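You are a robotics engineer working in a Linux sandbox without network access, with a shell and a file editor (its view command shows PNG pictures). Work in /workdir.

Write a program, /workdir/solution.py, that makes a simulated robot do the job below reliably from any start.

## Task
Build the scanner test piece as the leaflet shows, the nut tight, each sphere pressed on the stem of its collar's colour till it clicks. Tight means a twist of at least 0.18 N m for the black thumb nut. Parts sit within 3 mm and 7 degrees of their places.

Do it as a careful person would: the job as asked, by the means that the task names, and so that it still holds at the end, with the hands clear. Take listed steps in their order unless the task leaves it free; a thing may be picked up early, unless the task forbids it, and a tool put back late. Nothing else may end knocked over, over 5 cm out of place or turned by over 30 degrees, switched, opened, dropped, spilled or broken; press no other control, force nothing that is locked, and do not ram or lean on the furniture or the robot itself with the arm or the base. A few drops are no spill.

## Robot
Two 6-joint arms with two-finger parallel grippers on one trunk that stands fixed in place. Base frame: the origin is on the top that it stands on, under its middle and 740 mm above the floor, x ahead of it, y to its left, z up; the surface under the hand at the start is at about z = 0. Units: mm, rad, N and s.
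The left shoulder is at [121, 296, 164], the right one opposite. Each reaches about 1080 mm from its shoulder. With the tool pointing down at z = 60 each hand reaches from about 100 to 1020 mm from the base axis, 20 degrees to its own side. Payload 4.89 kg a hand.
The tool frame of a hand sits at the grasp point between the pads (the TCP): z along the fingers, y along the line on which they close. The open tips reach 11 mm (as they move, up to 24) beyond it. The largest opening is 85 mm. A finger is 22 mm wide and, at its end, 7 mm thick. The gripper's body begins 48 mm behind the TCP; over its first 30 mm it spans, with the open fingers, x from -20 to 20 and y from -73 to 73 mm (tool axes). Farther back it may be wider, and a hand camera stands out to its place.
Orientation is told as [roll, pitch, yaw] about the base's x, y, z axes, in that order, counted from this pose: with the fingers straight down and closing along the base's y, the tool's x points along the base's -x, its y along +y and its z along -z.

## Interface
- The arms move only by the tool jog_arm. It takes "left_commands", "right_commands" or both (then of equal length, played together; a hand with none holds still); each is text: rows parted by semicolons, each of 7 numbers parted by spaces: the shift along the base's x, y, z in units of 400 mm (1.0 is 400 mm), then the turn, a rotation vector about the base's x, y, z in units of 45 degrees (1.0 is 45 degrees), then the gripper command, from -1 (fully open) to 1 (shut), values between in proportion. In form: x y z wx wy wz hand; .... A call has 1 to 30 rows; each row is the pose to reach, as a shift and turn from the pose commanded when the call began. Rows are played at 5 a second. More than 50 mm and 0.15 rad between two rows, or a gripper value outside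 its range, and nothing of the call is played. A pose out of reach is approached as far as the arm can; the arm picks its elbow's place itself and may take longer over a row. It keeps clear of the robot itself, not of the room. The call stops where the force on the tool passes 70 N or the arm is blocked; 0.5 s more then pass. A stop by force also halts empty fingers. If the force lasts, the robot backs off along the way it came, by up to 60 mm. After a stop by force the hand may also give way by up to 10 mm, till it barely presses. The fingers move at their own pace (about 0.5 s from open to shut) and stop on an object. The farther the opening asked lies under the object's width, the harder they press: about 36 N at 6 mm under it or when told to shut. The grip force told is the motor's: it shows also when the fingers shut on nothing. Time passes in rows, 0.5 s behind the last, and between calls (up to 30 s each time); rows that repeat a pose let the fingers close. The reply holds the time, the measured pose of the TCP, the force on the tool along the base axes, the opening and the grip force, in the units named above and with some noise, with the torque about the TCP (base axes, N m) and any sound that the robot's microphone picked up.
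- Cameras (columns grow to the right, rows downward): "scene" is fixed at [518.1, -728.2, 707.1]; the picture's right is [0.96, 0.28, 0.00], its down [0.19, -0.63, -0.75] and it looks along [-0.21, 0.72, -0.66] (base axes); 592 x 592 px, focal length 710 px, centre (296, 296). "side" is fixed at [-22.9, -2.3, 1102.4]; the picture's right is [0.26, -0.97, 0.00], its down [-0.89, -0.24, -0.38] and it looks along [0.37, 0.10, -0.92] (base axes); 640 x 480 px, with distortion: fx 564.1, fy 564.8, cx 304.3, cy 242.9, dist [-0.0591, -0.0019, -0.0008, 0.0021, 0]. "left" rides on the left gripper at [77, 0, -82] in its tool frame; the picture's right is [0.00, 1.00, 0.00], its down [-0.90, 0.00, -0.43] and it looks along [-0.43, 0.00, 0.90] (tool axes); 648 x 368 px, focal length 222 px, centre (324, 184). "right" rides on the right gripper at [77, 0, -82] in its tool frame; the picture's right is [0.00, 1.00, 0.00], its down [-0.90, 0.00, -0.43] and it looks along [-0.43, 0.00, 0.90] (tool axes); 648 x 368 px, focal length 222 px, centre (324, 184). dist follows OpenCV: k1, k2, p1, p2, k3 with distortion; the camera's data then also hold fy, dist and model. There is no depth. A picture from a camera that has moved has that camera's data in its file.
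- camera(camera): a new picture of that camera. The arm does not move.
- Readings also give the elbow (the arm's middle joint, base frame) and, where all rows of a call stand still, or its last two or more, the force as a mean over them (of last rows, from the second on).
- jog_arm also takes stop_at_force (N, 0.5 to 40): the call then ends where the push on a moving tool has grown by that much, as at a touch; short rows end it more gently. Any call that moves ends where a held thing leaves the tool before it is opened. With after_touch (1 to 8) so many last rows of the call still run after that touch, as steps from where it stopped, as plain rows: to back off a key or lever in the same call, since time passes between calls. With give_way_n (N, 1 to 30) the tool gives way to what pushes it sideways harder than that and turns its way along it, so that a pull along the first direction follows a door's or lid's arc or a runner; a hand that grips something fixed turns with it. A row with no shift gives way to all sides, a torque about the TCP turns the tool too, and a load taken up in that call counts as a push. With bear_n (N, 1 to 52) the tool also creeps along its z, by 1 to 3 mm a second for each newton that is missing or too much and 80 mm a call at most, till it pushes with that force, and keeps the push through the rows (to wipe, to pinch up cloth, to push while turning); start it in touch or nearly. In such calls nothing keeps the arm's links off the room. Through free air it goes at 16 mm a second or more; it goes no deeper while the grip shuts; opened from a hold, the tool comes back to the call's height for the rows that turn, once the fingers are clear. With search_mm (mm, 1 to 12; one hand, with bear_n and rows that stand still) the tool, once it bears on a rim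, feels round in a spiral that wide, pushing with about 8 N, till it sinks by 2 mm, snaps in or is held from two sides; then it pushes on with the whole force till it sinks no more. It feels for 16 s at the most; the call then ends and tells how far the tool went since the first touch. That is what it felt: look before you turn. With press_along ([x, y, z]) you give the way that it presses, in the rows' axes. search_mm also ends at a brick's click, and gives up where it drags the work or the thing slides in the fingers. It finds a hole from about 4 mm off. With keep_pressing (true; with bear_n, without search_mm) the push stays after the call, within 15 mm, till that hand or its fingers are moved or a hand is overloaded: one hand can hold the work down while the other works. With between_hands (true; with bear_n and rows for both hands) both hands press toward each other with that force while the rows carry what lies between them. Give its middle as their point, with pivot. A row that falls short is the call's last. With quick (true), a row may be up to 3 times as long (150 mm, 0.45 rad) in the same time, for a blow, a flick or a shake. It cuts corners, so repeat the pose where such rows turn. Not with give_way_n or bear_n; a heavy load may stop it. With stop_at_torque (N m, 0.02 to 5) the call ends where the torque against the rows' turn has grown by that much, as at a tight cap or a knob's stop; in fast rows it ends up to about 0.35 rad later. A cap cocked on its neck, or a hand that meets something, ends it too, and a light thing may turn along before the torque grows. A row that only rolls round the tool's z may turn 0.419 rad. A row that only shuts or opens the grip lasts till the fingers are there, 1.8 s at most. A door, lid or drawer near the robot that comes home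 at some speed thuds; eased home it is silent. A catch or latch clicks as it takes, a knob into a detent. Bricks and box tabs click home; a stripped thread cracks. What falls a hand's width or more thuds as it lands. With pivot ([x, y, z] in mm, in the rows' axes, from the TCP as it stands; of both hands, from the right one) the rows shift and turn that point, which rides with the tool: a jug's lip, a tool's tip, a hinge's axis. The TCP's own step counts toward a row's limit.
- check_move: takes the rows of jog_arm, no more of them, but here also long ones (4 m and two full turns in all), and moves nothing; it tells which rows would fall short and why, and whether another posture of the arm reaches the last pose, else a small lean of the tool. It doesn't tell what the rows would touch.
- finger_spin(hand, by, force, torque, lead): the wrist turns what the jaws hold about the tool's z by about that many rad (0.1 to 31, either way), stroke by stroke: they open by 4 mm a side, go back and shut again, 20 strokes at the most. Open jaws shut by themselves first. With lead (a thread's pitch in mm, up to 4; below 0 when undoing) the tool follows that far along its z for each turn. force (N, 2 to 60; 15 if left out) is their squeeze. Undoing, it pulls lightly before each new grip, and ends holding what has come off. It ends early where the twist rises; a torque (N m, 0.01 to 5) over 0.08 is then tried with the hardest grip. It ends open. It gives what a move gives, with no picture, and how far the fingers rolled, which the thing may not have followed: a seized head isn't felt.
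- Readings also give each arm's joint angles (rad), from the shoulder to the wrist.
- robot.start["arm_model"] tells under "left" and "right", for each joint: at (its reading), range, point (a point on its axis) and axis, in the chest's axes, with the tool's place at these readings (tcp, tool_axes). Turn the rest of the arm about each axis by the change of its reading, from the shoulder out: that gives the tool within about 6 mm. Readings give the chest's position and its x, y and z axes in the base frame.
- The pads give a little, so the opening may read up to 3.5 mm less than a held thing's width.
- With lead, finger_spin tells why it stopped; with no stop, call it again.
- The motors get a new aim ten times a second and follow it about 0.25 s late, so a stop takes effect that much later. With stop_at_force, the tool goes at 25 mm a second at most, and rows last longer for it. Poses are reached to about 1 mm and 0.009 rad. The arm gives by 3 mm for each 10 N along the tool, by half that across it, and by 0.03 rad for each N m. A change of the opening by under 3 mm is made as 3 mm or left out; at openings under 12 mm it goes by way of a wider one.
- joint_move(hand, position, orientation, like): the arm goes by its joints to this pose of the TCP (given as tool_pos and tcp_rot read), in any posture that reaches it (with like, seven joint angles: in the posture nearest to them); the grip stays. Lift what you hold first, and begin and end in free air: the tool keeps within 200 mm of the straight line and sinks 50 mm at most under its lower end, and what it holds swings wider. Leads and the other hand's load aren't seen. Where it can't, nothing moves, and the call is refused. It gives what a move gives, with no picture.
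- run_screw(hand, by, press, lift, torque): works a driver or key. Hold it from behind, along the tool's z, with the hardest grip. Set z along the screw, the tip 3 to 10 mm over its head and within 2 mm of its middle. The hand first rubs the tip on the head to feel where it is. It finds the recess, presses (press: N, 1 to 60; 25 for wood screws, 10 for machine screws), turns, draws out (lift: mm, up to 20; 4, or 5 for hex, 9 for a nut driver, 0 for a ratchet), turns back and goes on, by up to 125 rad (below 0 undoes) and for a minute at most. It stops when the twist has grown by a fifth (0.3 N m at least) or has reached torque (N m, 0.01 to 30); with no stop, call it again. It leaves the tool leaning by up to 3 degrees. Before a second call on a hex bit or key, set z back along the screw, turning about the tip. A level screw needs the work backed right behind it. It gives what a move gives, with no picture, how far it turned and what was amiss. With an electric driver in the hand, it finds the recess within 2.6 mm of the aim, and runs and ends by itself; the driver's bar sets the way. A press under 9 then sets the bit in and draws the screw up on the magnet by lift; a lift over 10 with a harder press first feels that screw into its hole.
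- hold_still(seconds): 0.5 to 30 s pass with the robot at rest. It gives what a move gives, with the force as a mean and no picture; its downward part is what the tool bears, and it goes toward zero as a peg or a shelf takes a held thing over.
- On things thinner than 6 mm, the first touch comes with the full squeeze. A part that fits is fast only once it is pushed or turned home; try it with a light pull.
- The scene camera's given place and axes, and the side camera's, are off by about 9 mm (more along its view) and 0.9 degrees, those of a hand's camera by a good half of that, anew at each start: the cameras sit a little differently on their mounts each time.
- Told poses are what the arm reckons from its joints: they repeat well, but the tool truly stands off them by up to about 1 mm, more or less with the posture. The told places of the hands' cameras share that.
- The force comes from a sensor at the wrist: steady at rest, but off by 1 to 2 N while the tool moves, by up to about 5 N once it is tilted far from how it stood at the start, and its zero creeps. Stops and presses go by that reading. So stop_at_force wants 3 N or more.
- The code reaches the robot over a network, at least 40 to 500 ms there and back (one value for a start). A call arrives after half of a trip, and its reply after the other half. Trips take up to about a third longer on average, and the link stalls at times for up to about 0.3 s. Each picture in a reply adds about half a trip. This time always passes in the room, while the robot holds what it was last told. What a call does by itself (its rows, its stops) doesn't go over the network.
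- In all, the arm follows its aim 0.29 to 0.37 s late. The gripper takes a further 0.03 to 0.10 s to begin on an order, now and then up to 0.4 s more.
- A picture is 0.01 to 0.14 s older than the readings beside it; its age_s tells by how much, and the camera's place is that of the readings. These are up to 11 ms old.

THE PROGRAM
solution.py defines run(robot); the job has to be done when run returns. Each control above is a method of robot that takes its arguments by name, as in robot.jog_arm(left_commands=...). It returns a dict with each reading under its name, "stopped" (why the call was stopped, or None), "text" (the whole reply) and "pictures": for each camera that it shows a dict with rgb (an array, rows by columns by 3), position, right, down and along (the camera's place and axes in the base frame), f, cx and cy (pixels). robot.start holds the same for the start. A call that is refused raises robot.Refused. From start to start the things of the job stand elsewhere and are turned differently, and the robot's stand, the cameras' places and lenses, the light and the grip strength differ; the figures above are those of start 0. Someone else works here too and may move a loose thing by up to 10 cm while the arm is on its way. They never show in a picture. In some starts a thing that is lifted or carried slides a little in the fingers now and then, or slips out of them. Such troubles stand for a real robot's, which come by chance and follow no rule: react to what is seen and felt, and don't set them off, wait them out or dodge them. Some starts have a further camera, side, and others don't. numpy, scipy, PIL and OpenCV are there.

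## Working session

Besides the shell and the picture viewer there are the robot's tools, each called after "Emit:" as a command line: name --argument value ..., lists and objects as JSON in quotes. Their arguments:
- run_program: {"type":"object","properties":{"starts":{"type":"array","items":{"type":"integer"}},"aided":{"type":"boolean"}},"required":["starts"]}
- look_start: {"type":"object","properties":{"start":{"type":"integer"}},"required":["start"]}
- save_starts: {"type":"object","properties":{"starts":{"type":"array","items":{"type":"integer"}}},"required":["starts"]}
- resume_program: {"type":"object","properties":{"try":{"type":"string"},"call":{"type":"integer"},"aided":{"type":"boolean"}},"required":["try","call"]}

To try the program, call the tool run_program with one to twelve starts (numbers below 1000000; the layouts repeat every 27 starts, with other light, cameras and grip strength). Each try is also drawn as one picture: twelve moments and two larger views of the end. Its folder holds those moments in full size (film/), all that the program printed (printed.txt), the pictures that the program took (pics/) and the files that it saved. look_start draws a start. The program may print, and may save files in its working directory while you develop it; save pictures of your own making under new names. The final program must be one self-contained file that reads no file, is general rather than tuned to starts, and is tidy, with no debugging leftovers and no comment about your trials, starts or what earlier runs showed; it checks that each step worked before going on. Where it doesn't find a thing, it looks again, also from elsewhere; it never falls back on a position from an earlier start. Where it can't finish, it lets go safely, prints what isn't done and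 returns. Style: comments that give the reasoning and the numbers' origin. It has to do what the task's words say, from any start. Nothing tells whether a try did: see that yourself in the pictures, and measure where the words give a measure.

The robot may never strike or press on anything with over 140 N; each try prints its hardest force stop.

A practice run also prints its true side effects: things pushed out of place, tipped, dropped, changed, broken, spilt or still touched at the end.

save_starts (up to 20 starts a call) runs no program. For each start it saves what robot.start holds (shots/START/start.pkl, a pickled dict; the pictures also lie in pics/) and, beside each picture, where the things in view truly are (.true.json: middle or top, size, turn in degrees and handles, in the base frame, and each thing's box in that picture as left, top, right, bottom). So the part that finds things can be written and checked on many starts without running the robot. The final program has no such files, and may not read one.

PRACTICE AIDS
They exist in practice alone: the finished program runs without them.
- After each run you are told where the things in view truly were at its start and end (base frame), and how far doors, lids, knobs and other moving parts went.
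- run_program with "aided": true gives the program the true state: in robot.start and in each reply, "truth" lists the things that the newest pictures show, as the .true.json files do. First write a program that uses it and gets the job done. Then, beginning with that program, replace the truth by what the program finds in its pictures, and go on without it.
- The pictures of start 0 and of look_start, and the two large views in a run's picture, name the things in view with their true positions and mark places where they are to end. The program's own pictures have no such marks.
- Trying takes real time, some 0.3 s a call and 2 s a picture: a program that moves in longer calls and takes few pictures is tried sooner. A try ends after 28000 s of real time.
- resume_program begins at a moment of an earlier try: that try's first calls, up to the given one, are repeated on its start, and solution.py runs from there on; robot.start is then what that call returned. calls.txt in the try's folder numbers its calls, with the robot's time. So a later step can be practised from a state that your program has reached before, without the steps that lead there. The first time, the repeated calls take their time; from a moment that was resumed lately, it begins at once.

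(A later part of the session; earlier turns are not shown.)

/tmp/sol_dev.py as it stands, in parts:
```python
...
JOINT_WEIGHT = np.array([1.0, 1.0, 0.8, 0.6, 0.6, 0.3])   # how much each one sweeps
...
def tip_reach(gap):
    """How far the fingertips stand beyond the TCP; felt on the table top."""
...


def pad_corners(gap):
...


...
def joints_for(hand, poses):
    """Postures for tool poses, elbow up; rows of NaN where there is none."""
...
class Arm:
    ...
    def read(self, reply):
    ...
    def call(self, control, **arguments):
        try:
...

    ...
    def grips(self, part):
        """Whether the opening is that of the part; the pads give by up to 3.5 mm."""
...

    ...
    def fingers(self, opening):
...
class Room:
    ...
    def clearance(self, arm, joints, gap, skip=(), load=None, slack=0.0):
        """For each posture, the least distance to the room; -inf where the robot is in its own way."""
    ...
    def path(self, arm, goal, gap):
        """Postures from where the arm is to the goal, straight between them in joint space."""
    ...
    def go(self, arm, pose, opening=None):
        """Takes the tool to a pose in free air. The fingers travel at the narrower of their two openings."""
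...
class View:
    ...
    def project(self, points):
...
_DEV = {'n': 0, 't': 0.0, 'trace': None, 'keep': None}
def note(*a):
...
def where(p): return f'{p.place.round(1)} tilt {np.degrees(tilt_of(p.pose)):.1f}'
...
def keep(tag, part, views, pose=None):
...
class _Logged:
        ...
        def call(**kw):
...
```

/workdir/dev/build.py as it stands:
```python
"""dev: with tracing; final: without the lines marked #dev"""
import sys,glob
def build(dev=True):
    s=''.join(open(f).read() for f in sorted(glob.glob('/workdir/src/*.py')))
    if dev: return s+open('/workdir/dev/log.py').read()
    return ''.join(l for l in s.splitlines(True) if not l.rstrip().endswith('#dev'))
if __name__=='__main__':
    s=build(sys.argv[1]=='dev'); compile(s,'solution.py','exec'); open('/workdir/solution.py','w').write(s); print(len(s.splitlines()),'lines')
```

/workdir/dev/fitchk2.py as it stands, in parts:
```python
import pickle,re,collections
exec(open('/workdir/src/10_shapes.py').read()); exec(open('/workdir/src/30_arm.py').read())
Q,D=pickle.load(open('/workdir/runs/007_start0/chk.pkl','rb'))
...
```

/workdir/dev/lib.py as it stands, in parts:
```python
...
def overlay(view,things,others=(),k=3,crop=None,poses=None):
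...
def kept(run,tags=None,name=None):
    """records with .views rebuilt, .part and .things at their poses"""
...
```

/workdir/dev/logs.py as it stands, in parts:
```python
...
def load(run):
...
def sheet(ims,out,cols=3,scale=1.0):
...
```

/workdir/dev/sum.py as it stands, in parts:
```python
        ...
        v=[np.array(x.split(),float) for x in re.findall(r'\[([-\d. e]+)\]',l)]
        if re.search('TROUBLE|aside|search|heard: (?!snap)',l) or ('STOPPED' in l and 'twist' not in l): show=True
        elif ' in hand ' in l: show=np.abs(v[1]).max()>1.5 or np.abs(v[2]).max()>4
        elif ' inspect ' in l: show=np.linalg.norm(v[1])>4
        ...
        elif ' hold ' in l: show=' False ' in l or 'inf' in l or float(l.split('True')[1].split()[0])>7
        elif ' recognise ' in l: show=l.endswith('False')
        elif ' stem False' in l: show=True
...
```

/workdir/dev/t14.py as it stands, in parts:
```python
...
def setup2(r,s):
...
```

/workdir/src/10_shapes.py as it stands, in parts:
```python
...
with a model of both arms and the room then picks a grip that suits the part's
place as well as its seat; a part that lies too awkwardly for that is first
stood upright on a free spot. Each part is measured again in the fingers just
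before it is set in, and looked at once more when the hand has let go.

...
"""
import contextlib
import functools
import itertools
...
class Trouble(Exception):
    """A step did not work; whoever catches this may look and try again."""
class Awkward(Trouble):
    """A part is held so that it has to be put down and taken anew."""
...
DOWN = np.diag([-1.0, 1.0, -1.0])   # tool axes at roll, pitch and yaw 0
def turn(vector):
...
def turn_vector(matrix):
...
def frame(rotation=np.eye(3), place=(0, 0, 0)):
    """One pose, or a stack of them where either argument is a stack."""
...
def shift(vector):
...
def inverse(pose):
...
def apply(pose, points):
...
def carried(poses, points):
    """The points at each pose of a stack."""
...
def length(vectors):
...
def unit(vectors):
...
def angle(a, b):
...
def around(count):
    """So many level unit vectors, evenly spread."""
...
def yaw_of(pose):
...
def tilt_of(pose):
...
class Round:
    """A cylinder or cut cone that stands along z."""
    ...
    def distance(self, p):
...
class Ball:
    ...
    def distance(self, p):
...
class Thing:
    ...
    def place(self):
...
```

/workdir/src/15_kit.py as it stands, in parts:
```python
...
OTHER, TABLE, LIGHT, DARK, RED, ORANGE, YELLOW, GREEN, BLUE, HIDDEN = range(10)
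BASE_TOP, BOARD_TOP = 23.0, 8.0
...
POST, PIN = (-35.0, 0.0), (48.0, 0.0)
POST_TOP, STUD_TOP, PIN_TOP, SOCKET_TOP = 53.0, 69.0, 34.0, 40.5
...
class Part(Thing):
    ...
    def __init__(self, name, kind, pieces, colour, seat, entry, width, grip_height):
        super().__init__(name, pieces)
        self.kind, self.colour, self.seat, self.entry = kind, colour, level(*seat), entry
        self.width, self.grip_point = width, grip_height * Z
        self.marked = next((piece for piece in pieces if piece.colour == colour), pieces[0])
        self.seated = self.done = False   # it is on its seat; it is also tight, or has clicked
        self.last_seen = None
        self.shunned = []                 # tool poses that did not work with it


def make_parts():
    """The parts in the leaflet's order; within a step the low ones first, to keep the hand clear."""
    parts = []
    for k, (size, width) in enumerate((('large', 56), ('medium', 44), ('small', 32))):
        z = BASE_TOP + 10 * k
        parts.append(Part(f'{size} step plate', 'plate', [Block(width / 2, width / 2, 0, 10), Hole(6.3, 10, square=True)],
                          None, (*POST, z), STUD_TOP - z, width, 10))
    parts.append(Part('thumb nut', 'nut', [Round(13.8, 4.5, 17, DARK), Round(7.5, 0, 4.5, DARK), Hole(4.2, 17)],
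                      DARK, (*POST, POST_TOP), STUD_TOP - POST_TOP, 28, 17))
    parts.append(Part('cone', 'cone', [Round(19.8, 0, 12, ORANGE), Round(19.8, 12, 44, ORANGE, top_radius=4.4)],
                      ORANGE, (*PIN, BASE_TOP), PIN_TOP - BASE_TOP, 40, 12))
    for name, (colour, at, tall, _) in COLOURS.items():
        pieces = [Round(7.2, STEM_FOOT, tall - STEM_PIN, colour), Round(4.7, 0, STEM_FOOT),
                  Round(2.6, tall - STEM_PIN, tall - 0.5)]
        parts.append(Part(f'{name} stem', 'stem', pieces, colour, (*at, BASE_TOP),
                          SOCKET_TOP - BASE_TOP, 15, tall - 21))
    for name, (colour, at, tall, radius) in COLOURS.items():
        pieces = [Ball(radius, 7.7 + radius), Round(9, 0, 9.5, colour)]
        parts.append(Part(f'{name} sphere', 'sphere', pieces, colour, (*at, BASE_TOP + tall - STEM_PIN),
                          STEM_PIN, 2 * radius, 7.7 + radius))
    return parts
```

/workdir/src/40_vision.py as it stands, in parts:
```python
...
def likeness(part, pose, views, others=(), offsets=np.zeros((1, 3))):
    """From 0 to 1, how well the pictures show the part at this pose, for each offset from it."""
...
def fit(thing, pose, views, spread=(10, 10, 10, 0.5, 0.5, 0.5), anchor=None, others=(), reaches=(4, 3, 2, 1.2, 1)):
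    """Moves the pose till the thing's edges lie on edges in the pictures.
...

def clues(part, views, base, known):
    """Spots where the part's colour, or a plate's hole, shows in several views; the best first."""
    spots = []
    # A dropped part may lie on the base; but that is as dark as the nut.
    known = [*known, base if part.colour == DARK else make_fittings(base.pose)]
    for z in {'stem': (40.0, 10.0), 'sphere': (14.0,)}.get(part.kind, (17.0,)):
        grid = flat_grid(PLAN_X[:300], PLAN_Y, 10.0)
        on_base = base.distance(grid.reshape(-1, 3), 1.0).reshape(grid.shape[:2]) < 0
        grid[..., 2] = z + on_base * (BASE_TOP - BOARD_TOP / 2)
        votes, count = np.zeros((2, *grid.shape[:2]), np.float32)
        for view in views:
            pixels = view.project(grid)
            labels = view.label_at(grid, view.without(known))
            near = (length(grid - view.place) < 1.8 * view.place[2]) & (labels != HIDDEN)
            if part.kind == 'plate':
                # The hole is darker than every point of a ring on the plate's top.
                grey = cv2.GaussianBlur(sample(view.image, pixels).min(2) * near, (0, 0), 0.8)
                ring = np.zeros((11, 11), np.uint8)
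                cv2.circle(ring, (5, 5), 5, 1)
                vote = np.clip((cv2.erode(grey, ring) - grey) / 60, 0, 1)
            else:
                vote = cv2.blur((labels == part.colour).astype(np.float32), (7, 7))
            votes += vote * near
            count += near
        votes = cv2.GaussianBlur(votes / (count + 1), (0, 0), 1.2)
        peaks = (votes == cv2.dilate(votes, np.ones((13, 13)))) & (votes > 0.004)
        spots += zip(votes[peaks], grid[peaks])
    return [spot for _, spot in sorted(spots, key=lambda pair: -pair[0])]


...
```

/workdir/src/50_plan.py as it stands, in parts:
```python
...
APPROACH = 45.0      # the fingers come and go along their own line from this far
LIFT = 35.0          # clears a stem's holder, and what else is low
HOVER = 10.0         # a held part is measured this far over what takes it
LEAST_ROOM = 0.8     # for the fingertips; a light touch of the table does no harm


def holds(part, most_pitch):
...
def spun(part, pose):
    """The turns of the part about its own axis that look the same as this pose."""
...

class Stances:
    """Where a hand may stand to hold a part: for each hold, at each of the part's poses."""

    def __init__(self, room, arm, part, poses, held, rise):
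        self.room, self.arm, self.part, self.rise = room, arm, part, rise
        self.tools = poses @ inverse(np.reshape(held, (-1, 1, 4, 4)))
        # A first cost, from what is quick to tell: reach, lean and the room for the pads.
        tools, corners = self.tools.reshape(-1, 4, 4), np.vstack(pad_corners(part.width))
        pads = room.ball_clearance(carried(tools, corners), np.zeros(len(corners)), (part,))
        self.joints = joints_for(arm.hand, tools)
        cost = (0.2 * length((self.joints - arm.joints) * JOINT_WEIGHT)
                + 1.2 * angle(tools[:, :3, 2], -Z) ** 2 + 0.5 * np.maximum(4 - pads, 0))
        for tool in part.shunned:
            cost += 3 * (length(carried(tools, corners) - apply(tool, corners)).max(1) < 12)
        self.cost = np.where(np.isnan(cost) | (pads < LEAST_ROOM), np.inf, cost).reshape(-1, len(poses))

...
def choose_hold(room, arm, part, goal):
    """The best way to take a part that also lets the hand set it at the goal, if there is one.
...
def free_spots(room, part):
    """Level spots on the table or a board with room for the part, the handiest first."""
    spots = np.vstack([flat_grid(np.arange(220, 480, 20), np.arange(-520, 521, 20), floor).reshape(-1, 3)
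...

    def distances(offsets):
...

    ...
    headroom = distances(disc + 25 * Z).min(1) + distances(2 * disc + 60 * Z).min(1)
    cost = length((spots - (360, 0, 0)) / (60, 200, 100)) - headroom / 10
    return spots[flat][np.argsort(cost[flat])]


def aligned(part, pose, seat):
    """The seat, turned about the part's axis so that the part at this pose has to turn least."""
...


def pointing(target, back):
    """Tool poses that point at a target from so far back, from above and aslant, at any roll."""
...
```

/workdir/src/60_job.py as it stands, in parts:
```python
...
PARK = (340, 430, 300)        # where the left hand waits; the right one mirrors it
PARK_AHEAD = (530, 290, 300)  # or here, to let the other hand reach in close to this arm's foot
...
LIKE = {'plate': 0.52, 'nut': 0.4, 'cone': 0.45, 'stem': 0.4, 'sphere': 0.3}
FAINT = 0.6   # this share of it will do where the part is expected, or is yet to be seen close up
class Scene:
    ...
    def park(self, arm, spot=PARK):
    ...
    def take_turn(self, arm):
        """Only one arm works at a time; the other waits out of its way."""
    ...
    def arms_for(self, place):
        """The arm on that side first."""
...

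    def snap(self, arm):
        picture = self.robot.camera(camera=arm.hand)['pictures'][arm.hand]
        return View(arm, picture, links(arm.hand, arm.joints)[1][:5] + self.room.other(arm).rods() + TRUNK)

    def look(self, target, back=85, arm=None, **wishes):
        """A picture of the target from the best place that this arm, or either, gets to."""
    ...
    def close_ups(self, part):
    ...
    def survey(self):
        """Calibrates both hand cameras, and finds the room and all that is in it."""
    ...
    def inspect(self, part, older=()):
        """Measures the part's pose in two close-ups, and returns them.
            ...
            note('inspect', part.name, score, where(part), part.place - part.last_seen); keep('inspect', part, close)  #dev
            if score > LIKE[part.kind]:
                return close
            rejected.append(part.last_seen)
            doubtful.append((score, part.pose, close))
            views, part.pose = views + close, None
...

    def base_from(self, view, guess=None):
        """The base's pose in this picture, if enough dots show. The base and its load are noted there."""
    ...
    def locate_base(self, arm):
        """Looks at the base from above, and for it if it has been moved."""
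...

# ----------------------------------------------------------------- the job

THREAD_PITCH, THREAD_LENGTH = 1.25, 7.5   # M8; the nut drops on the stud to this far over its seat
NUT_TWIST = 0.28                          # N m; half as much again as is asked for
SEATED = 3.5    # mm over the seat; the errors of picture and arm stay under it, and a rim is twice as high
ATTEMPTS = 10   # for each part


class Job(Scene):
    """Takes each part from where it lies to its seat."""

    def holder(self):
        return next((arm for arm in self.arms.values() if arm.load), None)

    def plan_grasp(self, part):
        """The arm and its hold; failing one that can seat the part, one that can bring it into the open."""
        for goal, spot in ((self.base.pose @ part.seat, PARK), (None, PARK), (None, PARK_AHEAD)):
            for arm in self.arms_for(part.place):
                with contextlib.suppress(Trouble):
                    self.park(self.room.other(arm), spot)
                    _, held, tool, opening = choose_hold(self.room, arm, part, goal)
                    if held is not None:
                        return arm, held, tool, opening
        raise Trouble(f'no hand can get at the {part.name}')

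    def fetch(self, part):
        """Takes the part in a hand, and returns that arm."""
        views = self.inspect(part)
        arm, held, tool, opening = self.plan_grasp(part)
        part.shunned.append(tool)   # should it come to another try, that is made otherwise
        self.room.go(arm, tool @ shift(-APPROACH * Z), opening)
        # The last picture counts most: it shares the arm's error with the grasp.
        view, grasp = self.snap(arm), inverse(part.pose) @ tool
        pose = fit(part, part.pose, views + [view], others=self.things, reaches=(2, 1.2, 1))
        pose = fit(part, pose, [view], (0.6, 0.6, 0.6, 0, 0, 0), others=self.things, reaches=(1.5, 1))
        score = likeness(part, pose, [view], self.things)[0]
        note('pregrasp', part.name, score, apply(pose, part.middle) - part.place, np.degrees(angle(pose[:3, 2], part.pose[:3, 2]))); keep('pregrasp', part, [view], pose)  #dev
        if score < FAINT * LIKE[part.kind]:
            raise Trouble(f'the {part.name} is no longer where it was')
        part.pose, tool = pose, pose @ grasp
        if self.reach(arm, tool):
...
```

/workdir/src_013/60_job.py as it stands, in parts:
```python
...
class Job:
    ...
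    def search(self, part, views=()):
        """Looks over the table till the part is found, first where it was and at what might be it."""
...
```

```bash
cd /workdir && rm -rf src_015 && cp -r src src_015 && python3 - <<'E'
def sub(p,*pairs):
    s=open(p).read()
    for a,b in pairs:
        assert s.count(a)==1,(p,s.count(a),a[:60])
        s=s.replace(a,b)
    open(p,'w').write(s)
sub('src/10_shapes.py',("""place as well as its seat; a part that lies too awkwardly for that is first
stood upright on a free spot. Each part is measured again in the fingers just
before it is set in, and looked at once more when the hand has let go.""","""place as well as its seat; a part that lies too awkwardly for that is first
carried or pushed into the open. Each part is measured again in the fingers just
before it is set in, and looked at when the hand has let go and at the end."""),
("import contextlib\n","import collections\nimport contextlib\n"))
sub('src/15_kit.py',("""[Round(19.8, 0, 12, ORANGE), Round(19.8, 12, 44, ORANGE, top_radius=4.4)],
                      ORANGE, (*PIN, BASE_TOP), PIN_TOP - BASE_TOP, 40, 12))""","""[Round(20.2, 0, 14, ORANGE), Round(20.2, 14, 45, ORANGE, top_radius=4.5)],
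                      ORANGE, (*PIN, BASE_TOP), PIN_TOP - BASE_TOP, 40, 13))"""),
("""        self.seated = self.done = False   # it is on its seat; it is also tight, or has clicked
        self.last_seen = None
        self.shunned = []                 # tool poses that did not work with it
""","""        self.seated = self.fast = False   # it was seen on its seat; it was felt tight, or heard to click
        self.last_seen = None
        self.shunned = []                 # tool poses that did not work with it

    @property
    def done(self):
        return self.seated and (self.fast or self.kind not in ('nut', 'sphere'))
"""))
sub('src/50_plan.py',("""def aligned(part, pose, seat):""",'''def resting_places(room, arm):
    """Tool poses and openings for putting the held part down in the open, lying as it did when it was taken."""
    part, held = arm.load
    lowest = min((points @ arm.taken_at[2, :3]).min() for points in
                 (apply(held, part.skin), np.vstack(pad_corners(part.width)) + 2 * Z))
    turns = turn(np.arange(12)[:, None] * np.pi / 6 * Z) @ arm.taken_at[:3, :3]
    for spot in free_spots(room, part)[:40]:
        poses = frame(turns, spot - lowest * Z - turns @ apply(held, part.middle) * (1, 1, 0)) @ held
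        stances = [Stances(room, arm, part, pose[None], held, LIFT).best() for pose in poses]
        for _, tool, opening in sorted(stances, key=lambda stance: stance[0]):
            if tool is not None:
                yield tool, opening


def choose_push(room, arm, part):
    """How the shut fingertips can push a part into the open: the tool's pose behind it, and its move."""
    skin = apply(part.pose, part.skin)
    moves = around(24)[:, None] * np.arange(5, 71, 5)[:, None]
    ring = np.vstack([(part.reach + out) * around(16) + up * Z for out, up in ((6, 0), (20, 5), (35, 25))])

    def distances(points):
        return room.distance((moves[..., None, :] + points).reshape(-1, 3), (part,)).reshape(*moves.shape[:2], -1)

    # Raised a little, the part is clear of what it rests on, unless it stands in a holder.
    passable = np.minimum.accumulate(distances(skin + 2.5 * Z).min(2), 1) > 0
    merit = (np.mean(distances(part.place + ring) > 1, 2) - length(moves) / 700
             - length((part.place + moves - OPEN_MIDDLE) / (600, 2000, np.inf)))
    merit[~passable | (length(moves) < 20)] = -np.inf
    rotations = pointing(np.zeros(3), 0)[:, :3, :3]
    tips = np.vstack(pad_corners(0))
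    best = np.inf, None, None
    for row, scores in zip(moves, merit):
        move, way = row[np.argmax(scores)], unit(row[0])
        if not np.isfinite(scores.max()):
            continue
        # The fingers reach 14 mm from their middle at the most.
        line = part.place - np.arange(90)[:, None] * way
        start = line[np.argmax(part.distance(line) > 17)]
        for height in (3, 6, 10):
            places = start * (1, 1, 0) - rotations[:, :, 2] * (1, 1, 0) * tip_reach(0)
            places[:, 2] = skin[:, 2].min() + height - (rotations[:, 2] @ tips.T).min(1)
            tools = frame(rotations, places)
            cost = (8 * (merit.max() - scores.max()) + 0.15 * height + 1.2 * angle(tools[:, :3, 2], -Z) ** 2
                    + 0.2 * length((joints_for(arm.hand, tools) - arm.joints) * JOINT_WEIGHT) + shunning(part, tools))
            tools, cost = tools[cost < best[0]], cost[cost < best[0]]
            ends = shift(move + 8 * way) @ tools   # 8 mm is about the gap that the fingers close first
            good = np.ones(len(tools), bool)
            for poses, skip in ([(tools @ shift(-back * Z), ()) for back in (0, APPROACH / 2, APPROACH)]
                                + [(tools + share * (ends - tools), (part,)) for share in (0.25, 0.5, 0.75, 1)]
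                                + [(ends @ shift(-APPROACH * Z), (part,))]):
                good[good] = room.clearance(arm, joints_for(arm.hand, poses[good]), 0, skip) > 2
            if good.any() and height < np.ptp(skin[:, 2]) - 4:
                best = cost[good].min(), tools[good][np.argmin(cost[good])], move + 8 * way
    note('push', part.name, arm.hand, best[0], best[2], best[1] is not None and best[1][:3, 2:].T)  #dev
    return best[1:]


def aligned(part, pose, seat):'''),
("""LEAST_ROOM = 0.8     # for the fingertips; a light touch of the table does no harm
""","""LEAST_ROOM = 0.8     # for the fingertips; a light touch of the table does no harm
OPEN_MIDDLE = np.array([360.0, 0.0, 0.0])   # about here both hands can lean every way
"""),
("(spots - (360, 0, 0))","(spots - OPEN_MIDDLE)"),
("""                + 1.2 * angle(tools[:, :3, 2], -Z) ** 2 + 0.5 * np.maximum(4 - pads, 0))
        for tool in part.shunned:
            cost += 3 * (length(carried(tools, corners) - apply(tool, corners)).max(1) < 12)
""","""                + 1.2 * angle(tools[:, :3, 2], -Z) ** 2 + 0.5 * np.maximum(4 - pads, 0) + shunning(part, tools))
"""),
("""class Stances:""",'''def shunning(part, tools):
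    """A cost for tool poses much like those that did not work with the part."""
    corners = np.vstack(pad_corners(part.width))
    return sum(3 * (length(carried(tools, corners) - apply(tool, corners)).max(1) < 12) for tool in part.shunned)


class Stances:'''))
sub('src/60_job.py',
("""    def snap(self, arm):
        picture""","""    def snap(self, arm):
        if arm.load:
            arm.load[0].pose = arm.tool @ arm.load[1]
        picture"""),
("""            if score > LIKE[part.kind]:
                return close
""","""            if score > LIKE[part.kind]:
                part.pose = rested(part, part.pose)
                return close
"""))
s=open('src/60_job.py').read()
head=s[:s.index("# ----------------------------------------------------------------- the job")]
job='''# ----------------------------------------------------------------- the job

THREAD_PITCH, THREAD_LENGTH = 1.25, 7.5   # M8; the nut drops on the stud to this far over its seat
NUT_TWIST = 0.28                          # N m; half as much again as is asked for
SEATED = 3.5    # mm from the seat; the errors of picture and arm stay under it, and a rim is twice as high
ATTEMPTS = 12   # for each part


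class Job(Scene):
    """Takes each part from where it lies to its seat."""

    def holder(self):
        return next((arm for arm in self.arms.values() if arm.load), None)

    def stem_for(self, sphere):
        return next(part for part in self.parts if part.kind == 'stem' and part.colour == sphere.colour)

    def free_arms(self, part, spots):
        """The arms in turn, each with the other one out of its way."""
        for spot, arm in itertools.product(spots, self.arms_for(part.place)):
            try:
                self.park(self.room.other(arm), spot)
            except Trouble:
                continue
            yield arm

    def plan_grasp(self, part):
        """The arm and its hold; failing one that can seat the part, one that can bring it into the open."""
        for goal, spots in ((self.base.pose @ part.seat, [PARK]), (None, [PARK, PARK_AHEAD])):
            for arm in self.free_arms(part, spots):
                _, held, tool, opening = choose_hold(self.room, arm, part, goal)
                if held is not None:
                    return arm, held, tool, opening
        self.shove(part)
        raise Trouble(f'the {part.name} had to be pushed into the open')

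    def shove(self, part):
        """Pushes a part that no fingers can get round."""
        for arm in self.free_arms(part, [PARK, PARK_AHEAD]):
            tool, move = choose_push(self.room, arm, part)
            if tool is not None:
                part.shunned.append(tool)
                self.room.go(arm, tool @ shift(-APPROACH * Z), 0)
                if self.reach(arm, tool):
                    arm.line(shift(move) @ tool, step=3, stop_at_force=5)   # slowly, or it would roll on
                    arm.line(shift(-4 * unit(move)) @ arm.tool)
                    part.pose = shift((arm.tool[:3, 3] - tool[:3, 3]) * (1, 1, 0) - 4 * unit(move)) @ part.pose
                    note('shoved', part.name, arm.tool[:3, 3] - tool[:3, 3], arm.force)  #dev
                self.let_go(arm, 0)
                return
        raise Trouble(f'no hand can get at the {part.name}')

    def fetch(self, part, views):
        """Takes the part that these close-ups show in a hand."""
        arm, held, tool, opening = self.plan_grasp(part)
        part.shunned.append(tool)   # should it come to another try, that is made otherwise
        self.room.go(arm, tool @ shift(-APPROACH * Z), opening)
        # The last picture counts most: it shares the arm's error with the grasp.
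        view, grasp = self.snap(arm), inverse(part.pose) @ tool
        pose = fit(part, part.pose, views + [view], others=self.things, reaches=(2, 1.2, 1))
        pose = fit(part, pose, [view], (0.6, 0.6, 0.6, 0, 0, 0), others=self.things, reaches=(1.5, 1))
        score = likeness(part, pose, [view], self.things)[0]
        note('pregrasp', part.name, score, apply(pose, part.middle) - part.place, np.degrees(angle(pose[:3, 2], part.pose[:3, 2]))); keep('pregrasp', part, [view], pose)  #dev
        if score < FAINT * LIKE[part.kind]:
            raise Trouble(f'the {part.name} is no longer where it was')
        part.pose, tool = pose, pose @ grasp
        # Fingers that shut with a tip on top of something would wedge the hand against it.
        if self.reach(arm, tool) and self.shows(self.snap(arm), part) > FAINT * min(LIKE[part.kind], score):
            arm.play([arm.tool if arm.force[2] > 3 else arm.aim] * 4, part.width - 8)
        note('shut', arm.gap, arm.tool[:3, 3] - tool[:3, 3], arm.force)  #dev
        if not arm.grips(part):
            self.let_go(arm, opening)
            raise Trouble(f'the fingers missed the {part.name}')
        # The fingers centre it between them, whatever the picture said.
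        arm.load = part, shift((inverse(arm.tool) @ tool)[:3, 3] * (1, 0, 1)) @ held
        arm.taken_at, arm.opening, part.fast = tool, 0, False
        if not self.reach(arm, shift(LIFT * Z) @ arm.aim, 12) and arm.grips(part):
            self.let_go(arm, opening)
            raise Trouble(f'the {part.name} is stuck')

    def shows(self, view, part):
        """The part's likeness where it is thought to be, give or take a mm."""
        pose = fit(part, part.pose, [view], (0.6, 0.6, 0.6, 0, 0, 0), others=self.things, reaches=(1.5, 1))
        note('shows', part.name, likeness(part, pose, [view], self.things)[0], apply(pose, part.middle) - part.place); keep('shows', part, [view], pose)  #dev
        return likeness(part, pose, [view], self.things)[0]

    @staticmethod
    def reach(arm, pose, force=6):
        """Straight to a pose, stopping at a touch; whether it got there. A brush may stop it once."""
        for _ in range(2):
            arm.line(pose, step=5, stop_at_force=force)
            if length(arm.tool[:3, 3] - pose[:3, 3]) < 2.5:
                return True
        return False

    @staticmethod
    def let_go(arm, opening):
        arm.play([arm.tool])   # takes the strain off first, or the hand would spring
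        arm.fingers(opening)
        arm.load = None
        arm.line(arm.aim @ shift(-APPROACH * Z), step=15, rest=1)

    def set_aside(self, arm):
        """Puts the held part down in the open, if it can be so that a hand can then take it to its seat."""
        part, held = arm.load
        self.park(arm)
        places = list(itertools.islice(resting_places(self.room, self.take_turn(arm)), 12))
        if not places:
            raise Trouble(f'there is no room to put the {part.name} down')

        def handy(place):
            part.pose = place[0] @ held
            return any(choose_hold(self.room, other, part, self.base.pose @ part.seat)[1] is not None
                       for other in self.arms_for(part.place))

        tool, opening = next(filter(handy, places), places[0])
        self.room.go(arm, shift(LIFT * Z) @ tool)
        arm.line(shift(-4 * Z) @ tool, step=3, stop_at_force=4)
        part.pose = arm.tool @ held
        note('aside', part.name, where(part), arm.tool[:3, 3] - tool[:3, 3])  #dev
        self.let_go(arm, opening)

    def measure_load(self, view):
        """Fits the held part's pose in the fingers; returns how far it has slid or pivoted there."""
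        arm, (part, held) = view.arm, view.arm.load
        was = part.pose
        anchor = view.tool @ shift(apply(held, part.grip_point))
        # Flat pads leave a ball free to roll any way, all else only about their line.
        loose = 0.1 if part.kind == 'sphere' else 0.01
        part.pose = fit(part, was, [view], (1.5, 0.5, 1.5, loose, 0.05, loose), anchor, reaches=(3, 3, 2, 1.2, 1, 1))
        score = likeness(part, part.pose, [view])[0]
        change = inverse(anchor) @ part.pose @ inverse(was) @ anchor  #dev
        note('in hand', part.name, score, change[:3, 3], np.degrees(turn_vector(change[:3, :3]))); keep('hand', part, [view])  #dev
        if score < FAINT * LIKE[part.kind]:
            raise Awkward(f'the {part.name} could not be made out in the fingers')
        arm.load = part, inverse(view.tool) @ part.pose
        return length(apply(part.pose, part.skin) - apply(was, part.skin)).max()

    def seat_from(self, view, part):
        """The seat as this picture has it, or None where it shows too little."""
        base = self.base_from(view)
        if part.kind != 'sphere':
            return None if base is None else base @ part.seat
        # A stem leans a little in its socket, so a sphere is aimed at the stem itself.
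        stem = self.stem_for(part)
        upright = (self.base.pose if base is None else base) @ stem.seat
        pose = fit(stem, upright, [view], (0.4, 0.4, 0.2, 0.012, 0.012, 0), upright, self.things, (3, 2, 1.2, 1))
        score, seat = likeness(stem, pose, [view], self.things)[0], inverse(stem.seat) @ part.seat
        note('stem', base is not None, score, (pose @ seat - upright @ seat)[:3, 3]); keep('stem', stem, [view], pose)  #dev
        return pose @ seat if score > FAINT * LIKE['stem'] else None

    def hover(self, arm):
        """Brings the held part over its seat; returns the tool's pose with it seated, and the opening."""
        part, located = arm.load[0], False
        rise = part.entry + HOVER
        for _ in range(5):
            seat = self.base.pose @ part.seat
            _, tool, opening = Stances(self.room, arm, part, spun(part, seat), arm.load[1], rise).best()
            if tool is None or not arm.grips(part):
                break
            self.room.go(arm, shift(rise * Z) @ tool)
            view = self.snap(arm)
            if self.measure_load(view) > 5:
                continue   # the hand has to stand otherwise
            pose, seen = part.pose, self.seat_from(view, part)
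            if seen is None and located and part.kind == 'sphere':
                self.stem_for(part).seated = False
                raise Trouble(f'the stem for the {part.name} was not seen in its socket')
            if seen is not None or located:
                return aligned(part, pose, seat if seen is None else seen) @ inverse(arm.load[1]), opening
            self.locate_base(arm)
            located = True
        raise Awkward(f'the {part.name} cannot be set in as it is held')

    def deliver(self, arm):
        """Carries the held part to its seat, sets it in and lets go."""
        part, snaps = arm.load[0], arm.snaps
        tool, opening = self.hover(arm)
        part.shunned.append(tool)
        play = shift((THREAD_LENGTH if part.kind == 'nut' else 0) * Z)
        arm.line(shift((part.entry + 4) * Z) @ tool, step=10)
        over = self.lower(arm, play @ tool)
        if over > SEATED:
            # It bears on a rim: let the hand feel round for the hole.
            arm.play([arm.aim] * 2, bear_n=8, search_mm=4, press_along=[0, 0, -1])
            note('search', arm.tool[:3, 3] - tool[:3, 3], arm.force)  #dev
            over = self.lower(arm, play @ tool)
        if abs(over) > SEATED and arm.snaps == snaps:
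            arm.line(shift((tool[2, 3] + part.entry + HOVER - arm.aim[2, 3]) * Z) @ arm.aim, step=10)
            raise Awkward(f'the {part.name} did not go on')
        if part.kind == 'sphere':
            # With more force than this, the ball slides in the fingers.
            part.fast = arm.snaps > snaps or self.press(arm, (16, 24))
        part.pose = play @ aligned(part, part.pose, self.base.pose @ part.seat)
        self.let_go(arm, opening)
        self.confirm(part, [self.snap(arm)])
        part.shunned.clear()

    @staticmethod
    def lower(arm, tool):
        """Lowers the hand till it bears on something; returns how far that is over this pose."""
        for force in (5, 5, 7, 9):
            arm.line(shift((tool[2, 3] - 2 * SEATED - arm.aim[2, 3]) * Z) @ arm.aim, step=2, stop_at_force=force)
            note('lower', force, arm.tool[:3, 3] - tool[:3, 3], arm.force)  #dev
            if not arm.grips(arm.load[0]):
                raise Awkward(f'the {arm.load[0].name} came out of the fingers')
            over = arm.tool[2, 3] - tool[2, 3]
            if over < (2.5 if force == 5 else SEATED):
                break
            arm.play([arm.tool])   # goes along with a chamfer's push to the side
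        return over

    @staticmethod
    def press(arm, forces):
        """Pushes straight down, harder and harder; whether a snap was heard."""
        snaps = arm.snaps
        for force in forces:
            # The arm gives 0.3 mm for each N; 3 mm more are for the snap and for slack.
            arm.line(shift(-(0.3 * force + 3) * Z) @ arm.tool, step=1, rest=1, stop_at_force=force)
            note('press', force, arm.tool[:3, 3], arm.force, arm.snaps - snaps)  #dev
            if arm.snaps > snaps:
                return True
        return False

    def on_seat(self, part, pose):
        """Whether this pose is the part's seat; a nut that is not yet tight may be anywhere on its thread."""
        local = inverse(self.base.pose @ part.seat) @ pose
        offset = apply(local, part.middle) - part.middle
        if part.kind == 'nut' and not part.fast:
            offset[2] -= np.clip(offset[2], 0, THREAD_LENGTH)
        return length(offset) < SEATED and tilt_of(local) < np.radians(10 if part.kind == 'sphere' else 7)

    def sits(self, part, views, share):
        """Whether the pictures show the part on its seat, with this share of its usual likeness."""
        pose = fit(part, part.pose, views, (1.5, 1.5, 2, 0.1, 0.1, 0.1), others=self.things, reaches=(4, 3, 2, 1.2))
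        score = likeness(part, pose, views, self.things)[0]
        note('set', part.name, len(views), score, apply(pose, part.middle) - part.place, np.degrees(tilt_of(pose))); keep('set', part, views, pose)  #dev
        return score > share * LIKE[part.kind] and self.on_seat(part, pose)

    def confirm(self, part, views):
        """Checks a part in these pictures, and in close-ups if they leave a doubt."""
        part.seated = self.sits(part, views, 0.85) or self.sits(part, self.close_ups(part), FAINT)
        if not part.seated:
            raise Trouble(f'the {part.name} is not on its seat')

    def stand_over(self, part, beyond_tips, opening=None):
        """Brings a hand upright over a seated part; returns the arm, its pose to work from, and the opening."""
        depth = tip_reach(part.width if opening is None else opening) + beyond_tips
        held = frame(DOWN, depth * Z) @ shift(-part.grip_point)
        for arm in sorted(self.arms.values(), key=lambda arm: length(arm.tool[:3, 3] - part.place)):
            stances = Stances(self.room, self.take_turn(arm), part, spun(part, part.pose), held, 0)
            stances.cost += np.nan_to_num(abs(stances.joints[:, 5]))   # leaves the wrist room for its strokes
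            _, tool, wide = stances.best()
            if tool is not None:
                grasp = inverse(part.pose) @ tool
                self.room.go(arm, tool @ shift(-APPROACH * Z), wide if opening is None else opening)
                if self.base_from(self.snap(arm)) is None:
                    self.locate_base(arm)
                    self.room.go(arm, part.pose @ grasp @ shift(-APPROACH * Z))
                return arm, part.pose @ grasp, arm.opening
        raise Trouble(f'no hand can stand over the {part.name}')

    def tighten(self, nut):
        """Spins the nut down its stud till the twist rises to what is asked."""
        arm, tool, opening = self.stand_over(nut, -9)
        home = (self.base.pose @ nut.seat @ inverse(nut.pose) @ tool)[2, 3]   # the tool's height with the nut down
        if self.reach(arm, tool):
            # The hand follows the thread down, so a nut that only spins ends this too.
            for _ in range(8):
                reply = arm.call(self.robot.finger_spin, hand=arm.hand, by=31, lead=THREAD_PITCH, torque=NUT_TWIST)
                note('spin', reply['stopped'], reply['fingers rolled'], arm.tool[:3, 3] - tool[:3, 3], arm.force)  #dev
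                nut.fast = 'torque asked for' in (reply['stopped'] or '')
                if reply['stopped'] or arm.tool[2, 3] < home - 3:
                    break
            arm.aim = arm.tool.copy()
            nut.pose = shift((0 if nut.fast else max(arm.tool[2, 3] - home, 0)) * Z) @ self.base.pose @ nut.seat
        self.let_go(arm, opening)
        self.confirm(nut, [self.snap(arm)])
        if not nut.fast:
            raise Trouble('the nut is not tight yet')

    def push_home(self, sphere):
        """Presses on top of the ball with the shut fingertips."""
        arm, tool, _ = self.stand_over(sphere, sphere.width / 2, 0)
        arm.line(shift(-3 * Z) @ tool, step=3, stop_at_force=5)
        sphere.fast = self.press(arm, (18, 26, 36))   # push fits take 30 N at the most
        self.let_go(arm, 0)
        self.confirm(sphere, [self.snap(arm)])
        if not sphere.fast:
            raise Trouble(f'the {sphere.name} did not click')

    def work_on(self, part):
        """Takes a part through its steps, from wherever it was left."""
        if not part.seated and not self.holder():
            views = self.inspect(part)
            part.seated = self.on_seat(part, part.pose)
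            if not part.seated:
                self.fetch(part, views)
        if not part.seated:
            self.deliver(self.holder())
        if not part.done:
            (self.tighten if part.kind == 'nut' else self.push_home)(part)

    def review(self):
        """Looks the finished piece over from three sides."""
        views = []
        for _ in range(3):
            views.append(self.look(self.base.place + 40 * Z, 150, earlier=views, skip=(self.base, *self.parts)))
            self.base_from(views[-1])
        for part in self.parts:
            self.confirm(part, views)

    def empty_hand(self, unless=None):
        """Puts down what a hand holds, but for this part; notes a part that has slipped out."""
        arm = self.holder()
        if arm and arm.gap < 3:
            part = arm.load[0]
            print(f'The {part.name} slipped out of the fingers.')
            part.last_seen, part.pose, arm.load = arm.tool[:3, 3], None, None
        elif arm and arm.load[0] is not unless:
            self.set_aside(arm)

    def build(self):
        """Works on the first part that is not done, till there is none; a trouble only makes it look again."""
        attempts, awkward = collections.Counter(), False
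        while True:
            part = next((part for part in self.parts if not part.done), None)
            attempts[part] += 1
            if attempts[part] > ATTEMPTS:
                raise Trouble(f'the {part.name} could not be fitted' if part else 'the piece could not be looked over')
            try:
                self.empty_hand(None if awkward else part)
                awkward = False
                if part is None:
                    return self.review()
                self.work_on(part)
            except Trouble as trouble:
                print(f'Once more: {trouble}.')
                note('TROUBLE', trouble)  #dev
                awkward = awkward or isinstance(trouble, Awkward)

    def stand_clear(self):
        """Puts down what is still held, and takes both hands away."""
        with contextlib.suppress(Trouble):
            self.empty_hand()
        for arm in sorted(self.arms.values(), key=lambda arm: arm.tool[2, 3]):
            with contextlib.suppress(Trouble):
                self.park(arm)


def run(robot):
    robot = _Logged(robot)  #dev
    job = Job(robot)
    try:
        job.survey()
        job.build()
    except Trouble as trouble:
        print(f'Stopped: {trouble}.')
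    job.stand_clear()
    undone = [part.name for part in job.parts if not part.done]
    print(f'Not done: {", ".join(undone)}.' if undone else 'The test piece is built.')
'''
open('src/60_job.py','w').write(head+job)
sub('src/40_vision.py',('''def clues(part, views, base, known):''','''def rested(part, pose):
    """The pose, raised where the pictures' error has sunk it into the table, a board or the base."""
    sunk = np.array([0, BOARD_TOP, BASE_TOP]) - apply(pose, part.skin)[:, 2].min()
    return shift(sunk[(sunk > 0) & (sunk < 2)].sum() * Z) @ pose


def clues(part, views, base, known):'''))
E
cat > /tmp/a.py <<'E'
import sys; sys.path.insert(0,'/workdir/dev')
from t17 import *
S._DEV['trace']=sys.stdout
for run,s,name in (('015_start12',12,'red stem'),('015_start26',26,'red sphere')):
    r=kept(run,['inspect'],name)[0]; job=setup2(r,s); p=r.part; print(p.place,p.pose[:3,2],r.base.pose[:3,3],np.degrees(yaw_of(r.base.pose)))
    for a in job.arms.values():
        t=time.time(); tool,move=choose_push(job.room,a,p); print(time.time()-t)
    if tool is not None:
        p.pose=shift(move-8*unit(move))@p.pose
        for goal in (r.base.pose@p.seat,None): choose_hold(job.room,job.arms['left'],p,goal)
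E
python3 /tmp/a.py
```

```text
[317.54 108.15   7.75] [-0.85 -0.52  0.02] [358.59 -40.12   0.  ] -89.80474194117792
0 0s push red stem left inf None False
0.0830223560333252
0 0s push red stem right inf None False
0.04780745506286621
[457.62  98.75  12.78] [0.98 0.11 0.18] [336.17  -5.94   0.  ] 3.040914471437274
0 0s push red sphere left 0.77 [-45.9  26.5   0. ] [[  0.     0.    -1.  ]
 [486.2   82.25  28.02]]
1.108731746673584
0 0s push red sphere right 0.81 [-45.9  26.5   0. ] [[  0.     0.    -1.  ]
 [486.2   82.25  28.02]]
1.0128309726715088
0 0s hold red sphere left True 4.48 pitch 45 across -3.0 depth 6.5 open 39 lean 35
0 0s hold red sphere left False 3.24 pitch 90 across -3.0 depth 6.5 open 39 lean 10
```

```bash
cd /workdir && python3 - <<'E'
exec(open('/dev/stdin').read()) if False else None
def sub(p,*pairs):
    s=open(p).read()
    for a,b in pairs:
        assert s.count(a)==1,(p,s.count(a),a[:60])
        s=s.replace(a,b)
    open(p,'w').write(s)
open('/workdir/dev/ed.py','w').write('''def sub(p,*pairs):
    p='/workdir/src/'+p; s=open(p).read()
    for a,b in pairs:
        assert s.count(a)==1,(p,s.count(a),a[:60])
        s=s.replace(a,b)
    open(p,'w').write(s)
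''')
sub('src/50_plan.py',("""    # Raised a little, the part is clear of what it rests on, unless it stands in a holder.
    passable = np.minimum.accumulate(distances(skin + 2.5 * Z).min(2), 1) > 0
    merit = (np.mean(distances(part.place + ring) > 1, 2) - length(moves) / 700
""","""    # The part slides along what it only grazes.
    graze = np.maximum.accumulate(np.maximum(-distances(skin[skin[:, 2] > skin[:, 2].min() + 2]).min(2), 0), 1)
    merit = (np.mean(distances(part.place + ring) > 1, 2) - length(moves) / 700 - graze / 30
"""),("merit[~passable | (length(moves) < 20)] = -np.inf","merit[(graze > 3.5) | (length(moves) < 20)] = -np.inf"))
E
cat >> /tmp/a.py <<'E'
r=kept('015_start12',['inspect'],'red stem')[0]; job=setup2(r,12); p=r.part
tool,move=choose_push(job.room,job.arms['left'],p)
ims=[]
for v in r.views:
    im=overlay(v,[p],r.things,k=2)
    if tool is not None:
      for T,c in ((tool,(255,0,0)),(shift(move)@tool,(0,0,255))):
        for u in v.project(apply(T,np.vstack(pad_corners(0))[::2]))*2: cv2.circle(im,(int(u[0]),int(u[1])),3,c,-1)
    ims.append(im[:,250:1050])
sheet(ims,'/workdir/v/a.png',cols=2,scale=0.7)
E
python3 /tmp/a.py
```

```text
[317.54 108.15   7.75] [-0.85 -0.52  0.02] [358.59 -40.12   0.  ] -89.80474194117792
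0 0s push red stem left 0.74 [-73.   0.   0.] [[  0.     0.    -1.  ]
 [357.54 108.15  27.39]]
0.42815327644348145
0 0s push red stem right 0.82 [-73.   0.   0.] [[  0.     0.    -1.  ]
 [357.54 108.15  27.39]]
0.40326595306396484
0 0s hold red stem left True 13.09 pitch 45 across -7.0 depth 3.5 open 22 lean 44
0 0s hold red stem left False 11.09 pitch 60 across -7.0 depth 3.5 open 22 lean 29
[457.62  98.75  12.78] [0.98 0.11 0.18] [336.17  -5.94   0.  ] 3.040914471437274
0 0s push red sphere left 0.77 [-45.9  26.5   0. ] [[  0.     0.    -1.  ]
 [486.2   82.25  28.02]]
1.0405633449554443
0 0s push red sphere right 0.81 [-45.9  26.5   0. ] [[  0.     0.    -1.  ]
 [486.2   82.25  28.02]]
1.0381252765655518
0 0s hold red sphere left True 4.48 pitch 45 across -3.0 depth 6.5 open 39 lean 35
0 0s hold red sphere left False 3.24 pitch 90 across -3.0 depth 6.5 open 39 lean 10
0 0s push red stem left 0.74 [-73.   0.   0.] [[  0.     0.    -1.  ]
 [357.54 108.15  27.39]]
```

View /workdir/v/a.png

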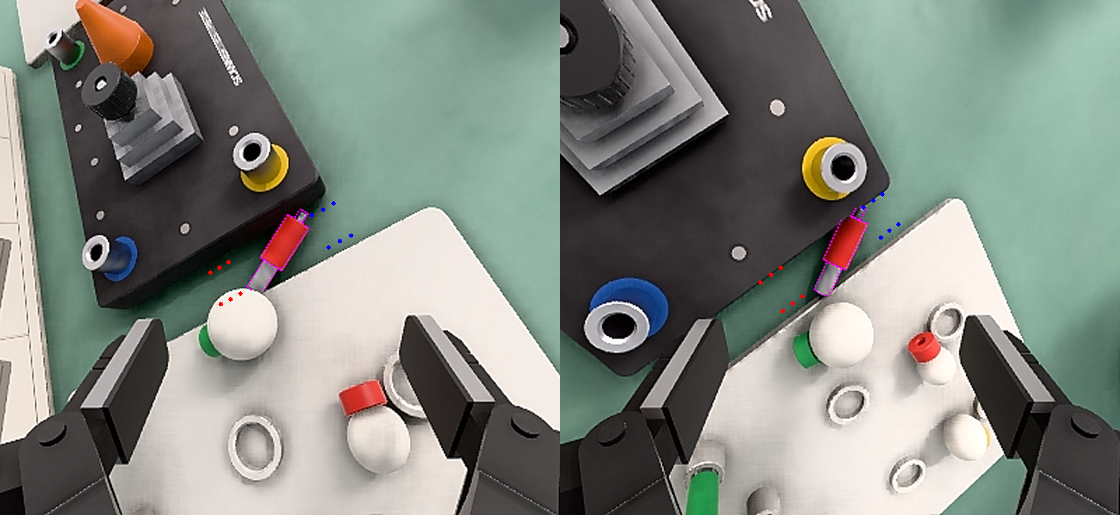

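```bash
cd /workdir && python3 - <<'E'
s=open('dev/sum.py').read()
s=s.replace("'TROUBLE|aside|search|heard: (?!snap)'","'TROUBLE|aside|search|push |shoved|heard: (?!snap)'")
s=s.replace("show=np.abs(v[1]).max()>1.5 or np.abs(v[2]).max()>4","show=np.abs(v[0]).max()>2 or np.abs(v[1]).max()>5")
s=s.replace("        elif ' recognise '","        elif ' set ' in l: show=bool(re.search(r' set \\D+ 2 ',l))\n        elif ' recognise '")
open('dev/sum.py','w').write(s)
E
python3 dev/build.py dev
```

```text
1935 lines
```

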